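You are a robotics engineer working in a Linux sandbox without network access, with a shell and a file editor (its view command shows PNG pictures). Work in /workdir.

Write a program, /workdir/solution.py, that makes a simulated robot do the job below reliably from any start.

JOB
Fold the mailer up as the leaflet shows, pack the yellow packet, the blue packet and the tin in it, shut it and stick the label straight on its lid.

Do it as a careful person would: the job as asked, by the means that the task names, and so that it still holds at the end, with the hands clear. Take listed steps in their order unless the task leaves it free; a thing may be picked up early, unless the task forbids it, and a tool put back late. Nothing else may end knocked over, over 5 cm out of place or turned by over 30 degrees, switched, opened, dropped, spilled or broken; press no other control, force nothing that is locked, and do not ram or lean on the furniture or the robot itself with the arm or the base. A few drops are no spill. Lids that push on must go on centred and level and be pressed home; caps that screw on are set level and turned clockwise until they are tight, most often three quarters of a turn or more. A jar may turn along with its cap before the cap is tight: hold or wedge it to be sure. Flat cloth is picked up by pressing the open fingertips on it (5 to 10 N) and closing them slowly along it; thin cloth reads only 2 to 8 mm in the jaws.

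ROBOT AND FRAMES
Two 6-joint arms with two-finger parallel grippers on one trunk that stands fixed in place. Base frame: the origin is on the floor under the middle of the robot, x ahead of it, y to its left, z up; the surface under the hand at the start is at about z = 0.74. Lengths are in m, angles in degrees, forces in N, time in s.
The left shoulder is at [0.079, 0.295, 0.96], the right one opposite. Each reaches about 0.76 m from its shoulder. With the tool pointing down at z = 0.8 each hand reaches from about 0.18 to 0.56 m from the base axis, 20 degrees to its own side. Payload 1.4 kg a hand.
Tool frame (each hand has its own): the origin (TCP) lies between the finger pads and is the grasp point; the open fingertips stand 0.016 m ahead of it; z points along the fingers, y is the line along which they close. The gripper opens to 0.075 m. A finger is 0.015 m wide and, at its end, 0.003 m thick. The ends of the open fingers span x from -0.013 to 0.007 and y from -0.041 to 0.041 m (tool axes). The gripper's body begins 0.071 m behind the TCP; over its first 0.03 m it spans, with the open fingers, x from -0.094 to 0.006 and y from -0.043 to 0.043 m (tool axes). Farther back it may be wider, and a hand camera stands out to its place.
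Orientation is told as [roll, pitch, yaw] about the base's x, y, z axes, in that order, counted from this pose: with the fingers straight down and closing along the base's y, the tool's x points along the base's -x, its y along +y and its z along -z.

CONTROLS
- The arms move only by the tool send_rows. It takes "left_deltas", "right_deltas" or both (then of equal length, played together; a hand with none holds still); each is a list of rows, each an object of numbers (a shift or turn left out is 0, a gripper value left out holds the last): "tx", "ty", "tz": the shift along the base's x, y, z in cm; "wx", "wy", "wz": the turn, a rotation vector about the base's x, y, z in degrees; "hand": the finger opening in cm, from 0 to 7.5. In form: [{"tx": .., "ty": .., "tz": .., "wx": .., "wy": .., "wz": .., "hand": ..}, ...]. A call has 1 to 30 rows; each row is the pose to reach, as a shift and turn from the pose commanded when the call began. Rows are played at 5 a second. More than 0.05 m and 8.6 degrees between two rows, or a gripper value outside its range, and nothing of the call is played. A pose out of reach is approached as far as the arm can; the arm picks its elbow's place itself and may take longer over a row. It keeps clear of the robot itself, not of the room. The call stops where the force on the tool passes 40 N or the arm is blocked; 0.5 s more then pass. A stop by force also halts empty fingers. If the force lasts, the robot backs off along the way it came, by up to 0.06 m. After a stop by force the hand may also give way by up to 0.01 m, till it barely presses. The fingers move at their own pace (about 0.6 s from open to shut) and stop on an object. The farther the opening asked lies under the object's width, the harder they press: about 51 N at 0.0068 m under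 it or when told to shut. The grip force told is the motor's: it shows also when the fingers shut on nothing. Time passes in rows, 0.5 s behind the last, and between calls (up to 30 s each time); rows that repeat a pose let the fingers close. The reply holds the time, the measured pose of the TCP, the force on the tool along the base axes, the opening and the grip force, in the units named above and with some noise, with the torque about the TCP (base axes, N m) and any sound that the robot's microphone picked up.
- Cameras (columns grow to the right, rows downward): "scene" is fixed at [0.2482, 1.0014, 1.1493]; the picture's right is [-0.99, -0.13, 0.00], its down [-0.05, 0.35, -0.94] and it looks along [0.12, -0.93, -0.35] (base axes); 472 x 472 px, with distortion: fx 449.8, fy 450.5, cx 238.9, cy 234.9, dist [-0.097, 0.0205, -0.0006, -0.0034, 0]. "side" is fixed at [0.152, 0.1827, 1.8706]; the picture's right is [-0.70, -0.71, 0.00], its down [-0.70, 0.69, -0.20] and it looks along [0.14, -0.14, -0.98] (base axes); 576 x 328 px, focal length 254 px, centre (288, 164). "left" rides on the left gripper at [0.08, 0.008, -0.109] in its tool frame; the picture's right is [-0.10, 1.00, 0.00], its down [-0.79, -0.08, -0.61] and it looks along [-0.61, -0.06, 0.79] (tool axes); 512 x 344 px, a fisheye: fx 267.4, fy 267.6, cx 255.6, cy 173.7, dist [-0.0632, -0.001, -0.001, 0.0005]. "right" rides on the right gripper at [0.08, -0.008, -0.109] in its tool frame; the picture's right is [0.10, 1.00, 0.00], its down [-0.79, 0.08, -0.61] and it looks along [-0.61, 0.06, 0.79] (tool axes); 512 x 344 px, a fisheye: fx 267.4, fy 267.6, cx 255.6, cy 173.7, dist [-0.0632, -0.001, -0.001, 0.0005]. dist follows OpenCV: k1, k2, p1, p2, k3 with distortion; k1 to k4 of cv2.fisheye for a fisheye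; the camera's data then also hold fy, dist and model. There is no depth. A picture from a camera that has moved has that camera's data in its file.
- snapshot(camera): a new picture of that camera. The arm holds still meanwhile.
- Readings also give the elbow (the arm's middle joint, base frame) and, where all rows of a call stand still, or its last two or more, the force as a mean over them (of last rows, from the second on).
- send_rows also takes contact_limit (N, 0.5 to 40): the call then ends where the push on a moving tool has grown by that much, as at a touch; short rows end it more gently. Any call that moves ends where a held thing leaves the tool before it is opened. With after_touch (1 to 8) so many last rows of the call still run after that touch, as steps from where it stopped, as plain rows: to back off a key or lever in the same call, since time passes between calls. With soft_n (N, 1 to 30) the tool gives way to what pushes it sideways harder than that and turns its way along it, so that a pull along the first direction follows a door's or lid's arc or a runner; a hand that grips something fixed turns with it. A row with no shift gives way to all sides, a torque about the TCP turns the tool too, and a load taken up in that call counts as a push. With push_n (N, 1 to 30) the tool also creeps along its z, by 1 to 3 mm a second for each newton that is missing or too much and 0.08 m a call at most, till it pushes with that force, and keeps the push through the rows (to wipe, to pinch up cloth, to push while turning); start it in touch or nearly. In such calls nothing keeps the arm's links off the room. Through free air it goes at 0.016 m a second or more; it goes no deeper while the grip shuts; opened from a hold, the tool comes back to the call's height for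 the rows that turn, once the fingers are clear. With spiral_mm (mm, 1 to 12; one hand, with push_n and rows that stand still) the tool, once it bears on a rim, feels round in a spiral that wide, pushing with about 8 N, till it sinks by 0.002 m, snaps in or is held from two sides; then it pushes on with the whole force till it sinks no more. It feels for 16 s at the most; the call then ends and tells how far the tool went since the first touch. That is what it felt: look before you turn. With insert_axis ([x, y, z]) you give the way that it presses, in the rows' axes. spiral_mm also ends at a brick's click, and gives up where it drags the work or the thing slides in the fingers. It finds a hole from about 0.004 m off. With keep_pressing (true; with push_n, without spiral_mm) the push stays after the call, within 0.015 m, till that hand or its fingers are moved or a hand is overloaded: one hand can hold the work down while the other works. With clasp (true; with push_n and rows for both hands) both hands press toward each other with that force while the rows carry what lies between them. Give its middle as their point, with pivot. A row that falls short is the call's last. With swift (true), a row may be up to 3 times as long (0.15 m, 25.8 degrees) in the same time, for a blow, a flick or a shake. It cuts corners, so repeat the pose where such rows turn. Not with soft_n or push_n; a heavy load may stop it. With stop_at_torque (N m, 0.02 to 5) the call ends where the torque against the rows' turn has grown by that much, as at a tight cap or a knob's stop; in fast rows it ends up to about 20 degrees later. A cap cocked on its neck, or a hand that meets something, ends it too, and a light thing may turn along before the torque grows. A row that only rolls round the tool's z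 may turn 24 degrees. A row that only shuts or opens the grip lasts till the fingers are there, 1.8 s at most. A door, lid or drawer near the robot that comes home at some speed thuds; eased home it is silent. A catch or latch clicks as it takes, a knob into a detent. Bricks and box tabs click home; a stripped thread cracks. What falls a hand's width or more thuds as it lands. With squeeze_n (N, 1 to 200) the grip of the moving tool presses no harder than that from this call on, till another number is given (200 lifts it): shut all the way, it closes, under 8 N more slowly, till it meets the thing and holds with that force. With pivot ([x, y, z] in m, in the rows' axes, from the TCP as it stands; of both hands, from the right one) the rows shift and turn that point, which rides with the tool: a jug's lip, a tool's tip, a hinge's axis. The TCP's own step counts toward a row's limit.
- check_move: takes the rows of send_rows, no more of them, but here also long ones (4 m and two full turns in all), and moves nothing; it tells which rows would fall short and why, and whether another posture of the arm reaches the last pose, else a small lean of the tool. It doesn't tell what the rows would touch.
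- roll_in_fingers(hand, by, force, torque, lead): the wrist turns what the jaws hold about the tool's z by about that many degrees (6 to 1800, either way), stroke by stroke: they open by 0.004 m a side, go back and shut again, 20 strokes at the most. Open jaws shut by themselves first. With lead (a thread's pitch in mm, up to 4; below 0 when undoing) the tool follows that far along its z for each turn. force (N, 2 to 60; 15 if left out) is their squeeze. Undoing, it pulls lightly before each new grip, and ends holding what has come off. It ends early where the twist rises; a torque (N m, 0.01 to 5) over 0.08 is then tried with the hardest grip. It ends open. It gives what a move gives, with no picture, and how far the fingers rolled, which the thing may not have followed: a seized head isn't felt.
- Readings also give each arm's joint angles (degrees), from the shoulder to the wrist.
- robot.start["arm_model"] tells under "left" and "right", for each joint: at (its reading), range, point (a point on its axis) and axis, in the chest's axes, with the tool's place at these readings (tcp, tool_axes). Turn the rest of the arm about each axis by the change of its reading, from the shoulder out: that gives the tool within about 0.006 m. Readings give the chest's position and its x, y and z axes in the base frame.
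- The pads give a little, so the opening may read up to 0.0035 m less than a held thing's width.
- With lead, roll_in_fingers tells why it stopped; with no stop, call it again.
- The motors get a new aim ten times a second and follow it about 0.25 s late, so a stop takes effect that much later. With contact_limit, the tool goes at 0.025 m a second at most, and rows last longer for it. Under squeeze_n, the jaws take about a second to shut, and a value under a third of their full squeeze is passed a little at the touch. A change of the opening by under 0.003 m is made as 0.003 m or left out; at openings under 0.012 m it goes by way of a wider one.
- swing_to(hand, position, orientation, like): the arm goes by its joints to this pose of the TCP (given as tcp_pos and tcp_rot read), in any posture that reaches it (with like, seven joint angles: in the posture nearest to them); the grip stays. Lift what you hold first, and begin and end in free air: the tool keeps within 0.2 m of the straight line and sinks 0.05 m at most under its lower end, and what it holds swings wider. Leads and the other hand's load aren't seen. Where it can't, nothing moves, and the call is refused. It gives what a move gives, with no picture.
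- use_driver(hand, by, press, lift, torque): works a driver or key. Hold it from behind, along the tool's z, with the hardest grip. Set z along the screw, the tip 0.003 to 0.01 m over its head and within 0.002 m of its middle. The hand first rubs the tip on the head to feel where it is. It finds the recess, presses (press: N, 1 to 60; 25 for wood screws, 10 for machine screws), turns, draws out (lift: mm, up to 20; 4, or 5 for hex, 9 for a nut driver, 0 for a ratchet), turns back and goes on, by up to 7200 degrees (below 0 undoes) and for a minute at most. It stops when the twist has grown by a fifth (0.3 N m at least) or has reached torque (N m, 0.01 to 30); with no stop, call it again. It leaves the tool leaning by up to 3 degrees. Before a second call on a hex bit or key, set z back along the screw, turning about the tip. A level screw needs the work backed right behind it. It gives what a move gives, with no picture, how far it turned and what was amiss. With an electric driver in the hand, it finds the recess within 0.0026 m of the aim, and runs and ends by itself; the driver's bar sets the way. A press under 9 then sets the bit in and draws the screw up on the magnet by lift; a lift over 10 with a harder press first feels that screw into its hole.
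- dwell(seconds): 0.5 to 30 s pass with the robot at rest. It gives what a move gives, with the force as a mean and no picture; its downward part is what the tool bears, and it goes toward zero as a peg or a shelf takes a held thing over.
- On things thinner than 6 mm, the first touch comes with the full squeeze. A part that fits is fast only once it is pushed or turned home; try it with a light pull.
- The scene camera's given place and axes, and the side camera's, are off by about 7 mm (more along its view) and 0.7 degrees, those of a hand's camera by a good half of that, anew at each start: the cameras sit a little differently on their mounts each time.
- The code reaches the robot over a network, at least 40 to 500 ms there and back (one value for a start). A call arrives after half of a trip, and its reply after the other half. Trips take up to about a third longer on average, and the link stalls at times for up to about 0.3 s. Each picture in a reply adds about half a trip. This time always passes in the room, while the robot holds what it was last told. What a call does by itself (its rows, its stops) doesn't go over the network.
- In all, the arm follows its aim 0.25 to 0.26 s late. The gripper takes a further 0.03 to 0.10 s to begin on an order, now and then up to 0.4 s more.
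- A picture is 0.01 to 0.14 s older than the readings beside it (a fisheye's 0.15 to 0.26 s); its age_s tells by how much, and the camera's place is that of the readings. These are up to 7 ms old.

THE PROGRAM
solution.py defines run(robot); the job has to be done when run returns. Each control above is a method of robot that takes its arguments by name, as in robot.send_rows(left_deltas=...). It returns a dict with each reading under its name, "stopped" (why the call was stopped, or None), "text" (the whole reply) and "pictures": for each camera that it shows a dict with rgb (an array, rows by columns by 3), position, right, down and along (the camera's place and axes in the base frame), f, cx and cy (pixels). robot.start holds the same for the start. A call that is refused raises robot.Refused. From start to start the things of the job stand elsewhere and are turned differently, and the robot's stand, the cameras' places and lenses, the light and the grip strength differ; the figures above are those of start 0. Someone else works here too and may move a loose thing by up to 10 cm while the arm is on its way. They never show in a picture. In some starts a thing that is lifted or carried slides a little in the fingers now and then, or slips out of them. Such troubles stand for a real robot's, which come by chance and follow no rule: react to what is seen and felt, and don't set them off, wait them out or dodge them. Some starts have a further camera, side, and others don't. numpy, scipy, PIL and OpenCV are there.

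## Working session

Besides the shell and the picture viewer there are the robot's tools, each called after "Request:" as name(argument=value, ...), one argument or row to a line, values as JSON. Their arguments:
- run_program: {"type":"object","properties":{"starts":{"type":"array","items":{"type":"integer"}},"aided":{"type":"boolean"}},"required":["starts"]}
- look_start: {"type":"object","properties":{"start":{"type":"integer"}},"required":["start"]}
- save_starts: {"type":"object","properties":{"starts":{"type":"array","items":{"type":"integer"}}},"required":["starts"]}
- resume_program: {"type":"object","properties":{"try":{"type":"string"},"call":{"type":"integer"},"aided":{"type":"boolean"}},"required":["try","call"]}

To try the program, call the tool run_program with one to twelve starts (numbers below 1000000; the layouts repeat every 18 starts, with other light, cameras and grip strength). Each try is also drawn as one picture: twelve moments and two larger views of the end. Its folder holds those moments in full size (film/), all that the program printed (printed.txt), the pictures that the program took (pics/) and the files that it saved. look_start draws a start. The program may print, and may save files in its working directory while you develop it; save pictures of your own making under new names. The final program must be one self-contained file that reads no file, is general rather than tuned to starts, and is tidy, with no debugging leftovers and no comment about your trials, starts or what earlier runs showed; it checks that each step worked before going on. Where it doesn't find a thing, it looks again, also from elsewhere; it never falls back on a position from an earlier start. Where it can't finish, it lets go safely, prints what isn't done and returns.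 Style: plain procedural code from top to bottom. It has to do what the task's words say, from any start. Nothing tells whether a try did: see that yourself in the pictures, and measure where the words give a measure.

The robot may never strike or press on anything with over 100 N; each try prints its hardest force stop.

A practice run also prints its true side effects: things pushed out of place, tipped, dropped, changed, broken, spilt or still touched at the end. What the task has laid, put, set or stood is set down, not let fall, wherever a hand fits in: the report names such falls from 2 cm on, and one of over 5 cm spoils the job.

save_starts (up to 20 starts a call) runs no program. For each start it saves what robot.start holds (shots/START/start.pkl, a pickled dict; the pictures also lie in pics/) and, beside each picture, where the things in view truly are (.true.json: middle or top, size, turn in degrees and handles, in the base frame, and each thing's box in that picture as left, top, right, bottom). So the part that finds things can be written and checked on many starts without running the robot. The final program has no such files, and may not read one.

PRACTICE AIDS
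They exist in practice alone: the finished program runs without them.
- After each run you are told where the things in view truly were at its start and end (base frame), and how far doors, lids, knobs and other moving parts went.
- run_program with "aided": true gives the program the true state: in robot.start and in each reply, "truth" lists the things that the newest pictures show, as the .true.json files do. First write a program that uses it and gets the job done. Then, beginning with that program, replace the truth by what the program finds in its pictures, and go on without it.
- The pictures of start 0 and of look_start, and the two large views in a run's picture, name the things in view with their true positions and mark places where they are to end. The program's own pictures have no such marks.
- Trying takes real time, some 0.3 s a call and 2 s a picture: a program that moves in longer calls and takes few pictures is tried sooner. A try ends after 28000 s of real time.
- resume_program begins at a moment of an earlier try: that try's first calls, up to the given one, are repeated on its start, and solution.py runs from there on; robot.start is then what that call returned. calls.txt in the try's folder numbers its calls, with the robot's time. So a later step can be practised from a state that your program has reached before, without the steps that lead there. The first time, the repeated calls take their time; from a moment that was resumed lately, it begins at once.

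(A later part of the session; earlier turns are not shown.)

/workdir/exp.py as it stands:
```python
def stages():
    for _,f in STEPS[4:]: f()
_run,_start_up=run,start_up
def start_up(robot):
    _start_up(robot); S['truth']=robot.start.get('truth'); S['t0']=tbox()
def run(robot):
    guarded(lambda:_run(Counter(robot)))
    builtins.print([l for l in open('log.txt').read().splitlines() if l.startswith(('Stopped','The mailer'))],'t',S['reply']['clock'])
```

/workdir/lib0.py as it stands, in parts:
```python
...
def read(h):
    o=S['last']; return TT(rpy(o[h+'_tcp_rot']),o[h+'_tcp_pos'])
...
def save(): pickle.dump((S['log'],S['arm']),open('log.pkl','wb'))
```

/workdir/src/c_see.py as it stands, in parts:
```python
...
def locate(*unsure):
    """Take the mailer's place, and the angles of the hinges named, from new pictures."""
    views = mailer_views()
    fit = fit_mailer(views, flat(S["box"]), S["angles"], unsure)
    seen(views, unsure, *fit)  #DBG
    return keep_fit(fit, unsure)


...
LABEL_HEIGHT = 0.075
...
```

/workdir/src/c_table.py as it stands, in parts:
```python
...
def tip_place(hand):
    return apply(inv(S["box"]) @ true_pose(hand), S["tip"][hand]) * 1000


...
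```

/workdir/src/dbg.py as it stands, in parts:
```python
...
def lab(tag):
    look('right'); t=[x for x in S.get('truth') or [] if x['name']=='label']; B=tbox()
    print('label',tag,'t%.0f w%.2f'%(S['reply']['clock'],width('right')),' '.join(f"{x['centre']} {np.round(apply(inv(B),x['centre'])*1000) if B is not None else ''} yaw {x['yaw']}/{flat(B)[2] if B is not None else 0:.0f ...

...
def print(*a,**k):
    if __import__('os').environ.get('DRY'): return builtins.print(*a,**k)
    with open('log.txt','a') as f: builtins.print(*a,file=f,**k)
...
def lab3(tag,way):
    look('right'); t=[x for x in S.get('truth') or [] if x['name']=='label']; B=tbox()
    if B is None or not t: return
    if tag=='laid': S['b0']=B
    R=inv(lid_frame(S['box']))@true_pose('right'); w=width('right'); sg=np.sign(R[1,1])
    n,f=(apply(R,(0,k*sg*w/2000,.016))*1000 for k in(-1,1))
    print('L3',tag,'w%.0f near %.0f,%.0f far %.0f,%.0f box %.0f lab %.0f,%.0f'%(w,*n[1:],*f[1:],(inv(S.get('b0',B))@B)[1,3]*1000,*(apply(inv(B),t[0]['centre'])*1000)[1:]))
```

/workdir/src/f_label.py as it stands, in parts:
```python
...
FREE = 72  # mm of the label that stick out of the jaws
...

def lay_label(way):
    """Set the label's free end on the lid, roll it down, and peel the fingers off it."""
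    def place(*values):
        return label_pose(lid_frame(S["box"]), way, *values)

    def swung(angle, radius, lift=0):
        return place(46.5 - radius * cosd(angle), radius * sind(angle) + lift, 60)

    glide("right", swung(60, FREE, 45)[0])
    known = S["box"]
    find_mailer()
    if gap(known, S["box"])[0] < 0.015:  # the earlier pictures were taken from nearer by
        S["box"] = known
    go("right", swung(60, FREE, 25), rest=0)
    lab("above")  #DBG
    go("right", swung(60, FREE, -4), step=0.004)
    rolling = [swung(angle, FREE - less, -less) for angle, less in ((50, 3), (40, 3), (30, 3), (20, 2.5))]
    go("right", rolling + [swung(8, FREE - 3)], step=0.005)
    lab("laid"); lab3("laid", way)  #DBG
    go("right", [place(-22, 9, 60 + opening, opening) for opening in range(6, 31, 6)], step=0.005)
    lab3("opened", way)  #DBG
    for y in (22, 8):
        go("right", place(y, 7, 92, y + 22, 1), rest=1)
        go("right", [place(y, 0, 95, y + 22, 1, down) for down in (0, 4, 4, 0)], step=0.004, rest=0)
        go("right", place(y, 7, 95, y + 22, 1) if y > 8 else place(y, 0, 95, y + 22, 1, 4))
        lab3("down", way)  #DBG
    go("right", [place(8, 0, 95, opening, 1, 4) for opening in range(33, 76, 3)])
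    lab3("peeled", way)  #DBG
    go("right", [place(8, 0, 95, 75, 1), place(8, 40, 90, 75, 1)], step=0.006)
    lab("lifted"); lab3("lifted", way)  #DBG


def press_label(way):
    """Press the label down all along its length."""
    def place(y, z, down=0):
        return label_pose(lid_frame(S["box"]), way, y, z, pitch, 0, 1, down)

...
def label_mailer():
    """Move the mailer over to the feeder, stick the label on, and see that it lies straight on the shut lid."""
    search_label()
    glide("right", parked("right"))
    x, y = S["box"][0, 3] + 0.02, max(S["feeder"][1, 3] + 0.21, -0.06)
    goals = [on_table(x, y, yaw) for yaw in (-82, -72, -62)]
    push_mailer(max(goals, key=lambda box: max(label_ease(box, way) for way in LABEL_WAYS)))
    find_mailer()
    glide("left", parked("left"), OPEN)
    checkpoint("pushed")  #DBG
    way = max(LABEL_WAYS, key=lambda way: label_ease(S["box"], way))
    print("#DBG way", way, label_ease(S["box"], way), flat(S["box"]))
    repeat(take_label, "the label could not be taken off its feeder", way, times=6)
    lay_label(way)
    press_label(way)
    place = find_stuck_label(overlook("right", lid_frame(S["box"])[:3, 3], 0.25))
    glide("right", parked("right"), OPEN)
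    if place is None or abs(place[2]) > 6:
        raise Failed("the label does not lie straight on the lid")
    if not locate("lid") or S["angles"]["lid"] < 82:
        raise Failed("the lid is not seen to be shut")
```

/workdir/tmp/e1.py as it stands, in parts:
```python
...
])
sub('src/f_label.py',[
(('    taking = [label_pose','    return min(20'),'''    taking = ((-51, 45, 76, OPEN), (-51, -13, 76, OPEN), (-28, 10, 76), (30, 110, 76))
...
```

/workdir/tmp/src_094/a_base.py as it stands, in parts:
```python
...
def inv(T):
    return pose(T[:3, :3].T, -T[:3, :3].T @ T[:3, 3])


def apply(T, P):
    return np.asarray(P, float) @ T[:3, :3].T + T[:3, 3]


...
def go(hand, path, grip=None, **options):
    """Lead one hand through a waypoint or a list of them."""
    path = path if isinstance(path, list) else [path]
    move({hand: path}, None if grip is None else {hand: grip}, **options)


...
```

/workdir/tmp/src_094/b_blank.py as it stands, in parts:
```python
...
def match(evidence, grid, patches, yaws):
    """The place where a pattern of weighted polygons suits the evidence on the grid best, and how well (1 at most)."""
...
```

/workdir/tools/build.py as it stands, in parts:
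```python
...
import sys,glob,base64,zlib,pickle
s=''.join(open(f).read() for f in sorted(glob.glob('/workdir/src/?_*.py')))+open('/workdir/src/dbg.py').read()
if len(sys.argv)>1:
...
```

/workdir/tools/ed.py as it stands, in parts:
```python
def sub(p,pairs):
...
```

View /workdir/tmp/v.png

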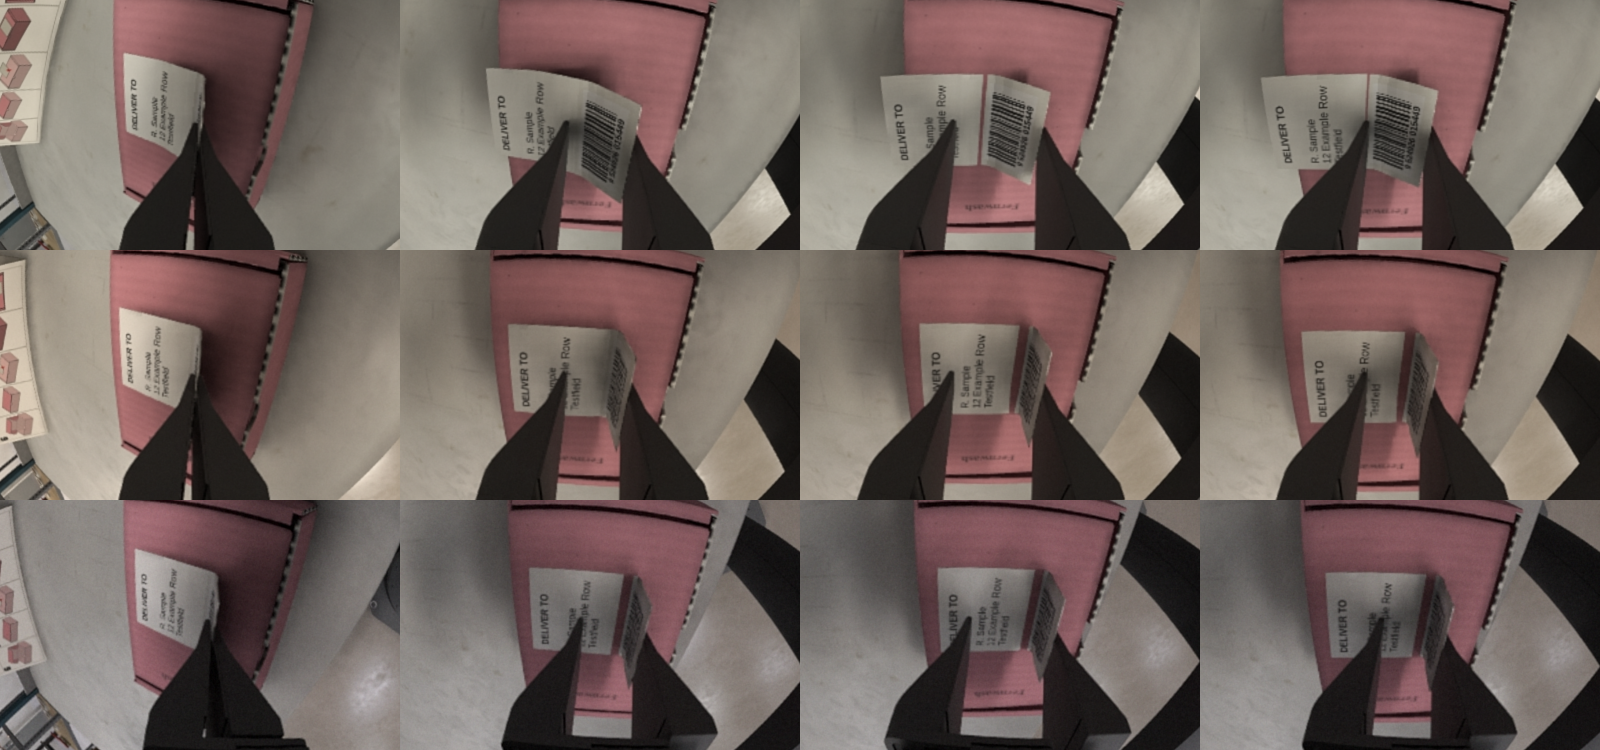

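```bash
cd /workdir; python3 - <<'E'
import re,glob,numpy as np
for f in sorted(glob.glob('runs/09[134]_start*/log.txt')):
    o={}
    for l in open(f):
        m=re.match(r'label (\w+) t\d+ w\S+ \[(.*?)\] \[(.*?)\] yaw (\S+)/(\S+) tilt (\S+) (.*)',l)
        if m: o[m[1]]=([float(x) for x in m[3].split()],m[7])
    if 'pressed' in o: print(f[5:8],f[14:17],'%d,%d'%tuple(o['laid'][0][1:]),[round(v*1000-814) for v in eval(o['laid'][1])],'>%d'%o['pressed'][0][1],end=' | ')
E
grep -n "^def press" -A16 src/d_fold.py
```

```text
091 243 8,88 [0, 27] >0 | 091 254 4,90 [2, 30] >-1 | 091 255 9,88 [1, 28] >2 | 091 256 11,88 [0, 27] >3 | 091 258 13,87 [0, 26] >5 | 091 261 8,87 [0, 27] >2 | 091 262 7,89 [1, 29] >1 | 091 263 9,87 [-1, 27] >3 | 091 266 9,88 [1, 28] >2 | 091 267 19,101 [2, 51] >94 | 091 268 11,88 [1, 28] >3 | 091 269 7,89 [1, 28] >-1 | 093 204 8,88 [1, 27] >1 | 093 267 7,87 [0, 27] >0 | 093 270 10,87 [0, 27] >16 | 093 271 12,87 [-1, 26] >5 | 093 275 10,88 [1, 27] >2 | 093 277 11,87 [0, 26] >4 | 093 278 7,88 [0, 27] >0 | 093 280 8,89 [1, 28] >0 | 094 284 7,88 [0, 28] >0 | 094 285 6,89 [1, 29] >-2 | 094 286 5,90 [0, 32] >21 | 094 287 7,89 [2, 29] >-1 | 094 288 6,89 [1, 28] >-1 | 094 289 8,88 [1, 28] >1 | 094 292 8,87 [0, 27] >0 | 094 293 9,87 [-1, 26] >2 | 094 295 12,87 [0, 26] >4 | 094 297 5,90 [2, 30] >-3 | 094 298 9,89 [2, 29] >1 | 10:def press(hand, x, y, R, load, z=4.0):
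11-    """Set the shut fingertips down from above and press with the given force."""
12-    use_tip(hand)
13-    go(hand, at((x, y, z + 7), R), 0, step=0.02, rest=0)
14-    go(hand, [at((x, y, z), R), (at((x, y, z), R), pushing(*load))], step=0.003)
15-
16-
17-def let_up(hand, height, step=0.02):
18-    T = S["aim"][hand]
19-    go(hand, [T, shifted(T, UP * height / 1000)], step=step, rest=0)
20-
21-
22-def scoop(hand, x, y, heading, sg):
23-    """Get the rear finger under a flat edge: lift it by friction, then swing the fingertip's other corner under it."""
24-    corner = np.array([-7, -20 * sg, 16.0])
25-    ahead = np.array([cosd(heading), sind(heading), 0])
26-    use_tip(hand, corner)
```

```bash
cd /workdir; python3 - <<'E'
import glob
from PIL import Image
f=sorted(glob.glob('/workdir/runs/093_start270/pics/*_right.png'))[-7:-1]
g=sorted(glob.glob('/workdir/runs/093_start271/pics/*_right.png'))[-7:-1]
W,H=400,250
o=Image.new('RGB',(W*4,H*2))
for j,r in enumerate((f,g)):
    for i,x in enumerate(r[1:5]): o.paste(Image.open(x).crop((56,0,456,250)),(i*W,j*H))
o.save('/workdir/tmp/v.png')
E
grep -E "^label|^off|^hooked|^closing" runs/093_start270/log.txt | cut -c1-140
```

```text
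off l t301 -2,195,238 e -2,4,-2 F -2,-1,-0 w39.9 fw=141 lfe=-9 bw=45 rfe=-9 |383 72 741 4 t0
off t470 w24.3 89.6 90.1 89.3 X83.4 z0.7 F0,-1,-0 e-1,2,3 |431 173 -79 t0
off t588 w24.3 89.6 89.4 90.1 X83.6 z0.8 F0,-0,-1 e4,1,-0 |441 124 -87 t0
hooked t921 w38.0 near -3,-29.3,6.6 far 5,23 lab [ 0.  4. 11.] -119.0 0 [ 0. 22.]
closing t925 w20.1 near -2,-29.7,7.3 far -12,16 lab [ 1.  7. 11.] -119.0 14 [ 0. 22.]
off t933 w0.4 near -2,25.3,107.1 far 26,107 lab [ 2. 36. 79.] -119.0 67 [ 38. 121.]
label above t939 w0.40 [0.472, -0.068, 0.874] [ 19.  21. 134.] yaw -81.0/-81 tilt 63 [0.833, 0.915]
label laid t946 w0.40 [0.459, -0.069, 0.827] [19. 10. 87.] yaw -82.0/-81 tilt 2 [0.814, 0.841]
label lifted t964 w74.90 [0.474, -0.064, 0.815] [16. 16. 75.] yaw -82.0/-82 tilt 3 [0.813, 0.817]
label pressed t1001 w0.00 [0.474, -0.064, 0.815] [16. 16. 75.] yaw -82.0/-82 tilt 3 [0.812, 0.817]
```

View /workdir/tmp/v.png

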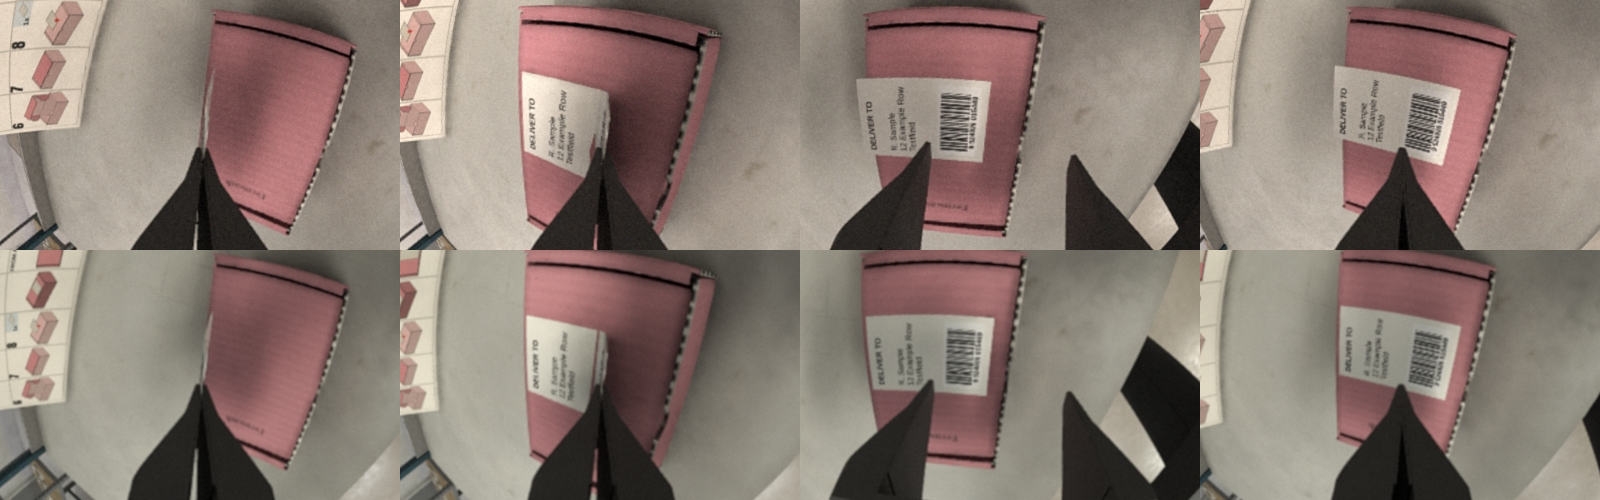

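```bash
cd /workdir
sed -n '/^def find_stuck_label/,$p' src/c_see.py; sed -n '/^def locate/,/^def colour_mask/p' src/c_see.py | head -75
```

```text
def find_stuck_label(view):
    """The label's x, y and yaw on the shut lid, if the picture shows it there."""
    grid = plane(S["box"][:2, 3], 0.12, 0.001, LABEL_HEIGHT)
    plain = np.clip((0.17 - sample(view["pink"], project(view, grid), 1)) * 12, -1, 1)
    patches = [(rectangle(44, -45, 45), -1), (rectangle(30, -45, 45), 1)]
    place, share = match(plain, grid, patches, flat(S["box"])[2] + np.arange(-20, 20.1, 1))
    print("#DBG stuck", share, flat(inv(S["box"]) @ place))
    return flat(inv(S["box"]) @ place) if share > 0.6 else None
def locate(*unsure):
    """Take the mailer's place, and the angles of the hinges named, from new pictures."""
    views = mailer_views()
    fit = fit_mailer(views, flat(S["box"]), S["angles"], unsure)
    seen(views, unsure, *fit)  #DBG
    return keep_fit(fit, unsure)


def search_mailer(views, angles, unsure):
    """The fit that starts from the likeliest of the places all around the last known one."""
    shifts = np.arange(-0.12, 0.13, 0.04)
    places = [flat(S["box"]) + change for change in product(shifts, shifts, (-30, -15, 0, 15, 30))]
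    print("#DBG wide search")
    return fit_mailer(views, max(places, key=lambda place: coverage(views, state_of(place, angles))), angles, unsure)


def expect(angles):
    """Locate the mailer after a step that should have turned hinges to about these angles, but may not have."""
    views, before = mailer_views(), dict(S["angles"])
    S["angles"].update(angles)
    fit = fit_mailer(views, flat(S["box"]), S["angles"], angles)
    as_before, as_hoped = (coverage(views, state_of(fit[0][:3], hinges)) for hinges in (before, S["angles"]))
    if not is_sound(fit) or as_before > as_hoped + 0.001:
        unchanged = fit_mailer(views, flat(S["box"]), before, angles)
        print("#DBG unchanged?", fit[2], unchanged[2])
        fit = unchanged if is_sound(unchanged) else fit
    if fit[2] < 0.5:
        fit = max(fit, *(search_mailer(views, hinges, angles) for hinges in (before, S["angles"])), key=lambda f: f[2])
    seen(views, tuple(angles), *fit)  #DBG
    keep_fit(fit, angles)


def find_mailer(*unsure):
    """Locate the mailer while no hand holds it; if it is not where it was, search around, then also from higher up."""
    for _ in range(3):
        views = mailer_views()
        fit = fit_mailer(views, flat(S["box"]), S["angles"], unsure)
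        if not is_sound(fit) or fit[2] < 0.62:
            fit = max(fit, search_mailer(views, S["angles"], unsure), key=lambda f: f[2])
        seen(views, unsure, *fit)  #DBG
        if keep_fit(fit, unsure):
            return
        for hand in HANDS:
            higher = shifted(S["aim"][hand], UP * 0.05)
            if can_reach(hand, higher):
                go(hand, higher, rest=4)
    raise Failed("the mailer is not to be seen")


# ---------------------------------------------------------------- seeing the goods and the label

GOOD = np.array([116.0, 46, 16])
HUES = {"yellow packet": 70, "blue packet": 223, "tin": 25}
LABEL_HEIGHT = 0.075


def colour_mask(view, name, points):
```

```bash
cd /workdir; python3 - <<'E'
import sys; sys.path.insert(0,'tools')
from ed import sub
sub('src/f_label.py',[('''    go("right", rolling + [swung(8, FREE - 3)], step=0.005)
    lab("laid"); lab3("laid", way)  #DBG
    go("right", [place(-22, 9, 60 + opening, opening) for opening in range(6, 31, 6)], step=0.005)
''','''    go("right", rolling + [swung(8, FREE - 3)], step=0.005)
    lab("laid"); lab3("laid", way)  #DBG
    go("right", [place(-22, 7, 60, 0, -1, down) for down in (1, 2, 3)], rest=5)  # so that it lies flat and sticks
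    lab3("tacked", way)  #DBG
    height = tip_place("right")[2] - LABEL_HEIGHT * 1000
    go("right", [place(-22, height, 60 + opening, opening) for opening in range(0, 31, 6)], step=0.005)
'''),('''    lay_label(way)
    press_label(way)
''','''    lay_label(way)
    locate()
    press_label(way)
'''),('''    if place is None or abs(place[2]) > 6:
''','''    if place is None or abs(place[2]) > 6 or abs(place[1]) > 0.018:
''')])
s=open('src/dbg.py').read()
s=s.replace("(apply(inv(B),t[0]['centre'])*1000)[1:]))","(apply(inv(B),t[0]['centre'])*1000)[1:]))")
open('src/dbg.py','w').write(s)
E
grep "DBG stuck" runs/094_start*/log.txt | sed 's/.*stuck//' | cut -c1-60 | tr '\n' '|'; cp tmp/exp_full.py exp.py; python3 tools/build.py; rm -rf tmp/src_098; cp -r src tmp/src_098
```

```text
 0.9693945 [ 0.0151  0.0069 -1.    ]| 0.972297 [ 0.0143  0.008  -0.    ]| 0.8765971 [0.0145 0.0292 0.    ]| 0.9692936 [ 0.0126  0.0032 -1.    ]| 0.9555888 [0.0154 0.0077 1.    ]| 0.9665968 [ 0.0143  0.008  -1.    ]| 0.9633928 [ 0.0082  0.0089 -1.    ]| 0.9737554 [0.014  0.0191 0.    ]| 0.96682745 [ 0.0156  0.0098 -1.    ]| 0.9702424 [0.017  0.0069 1.    ]| 0.9703774 [ 0.0158  0.0119 -1.    ]|
```

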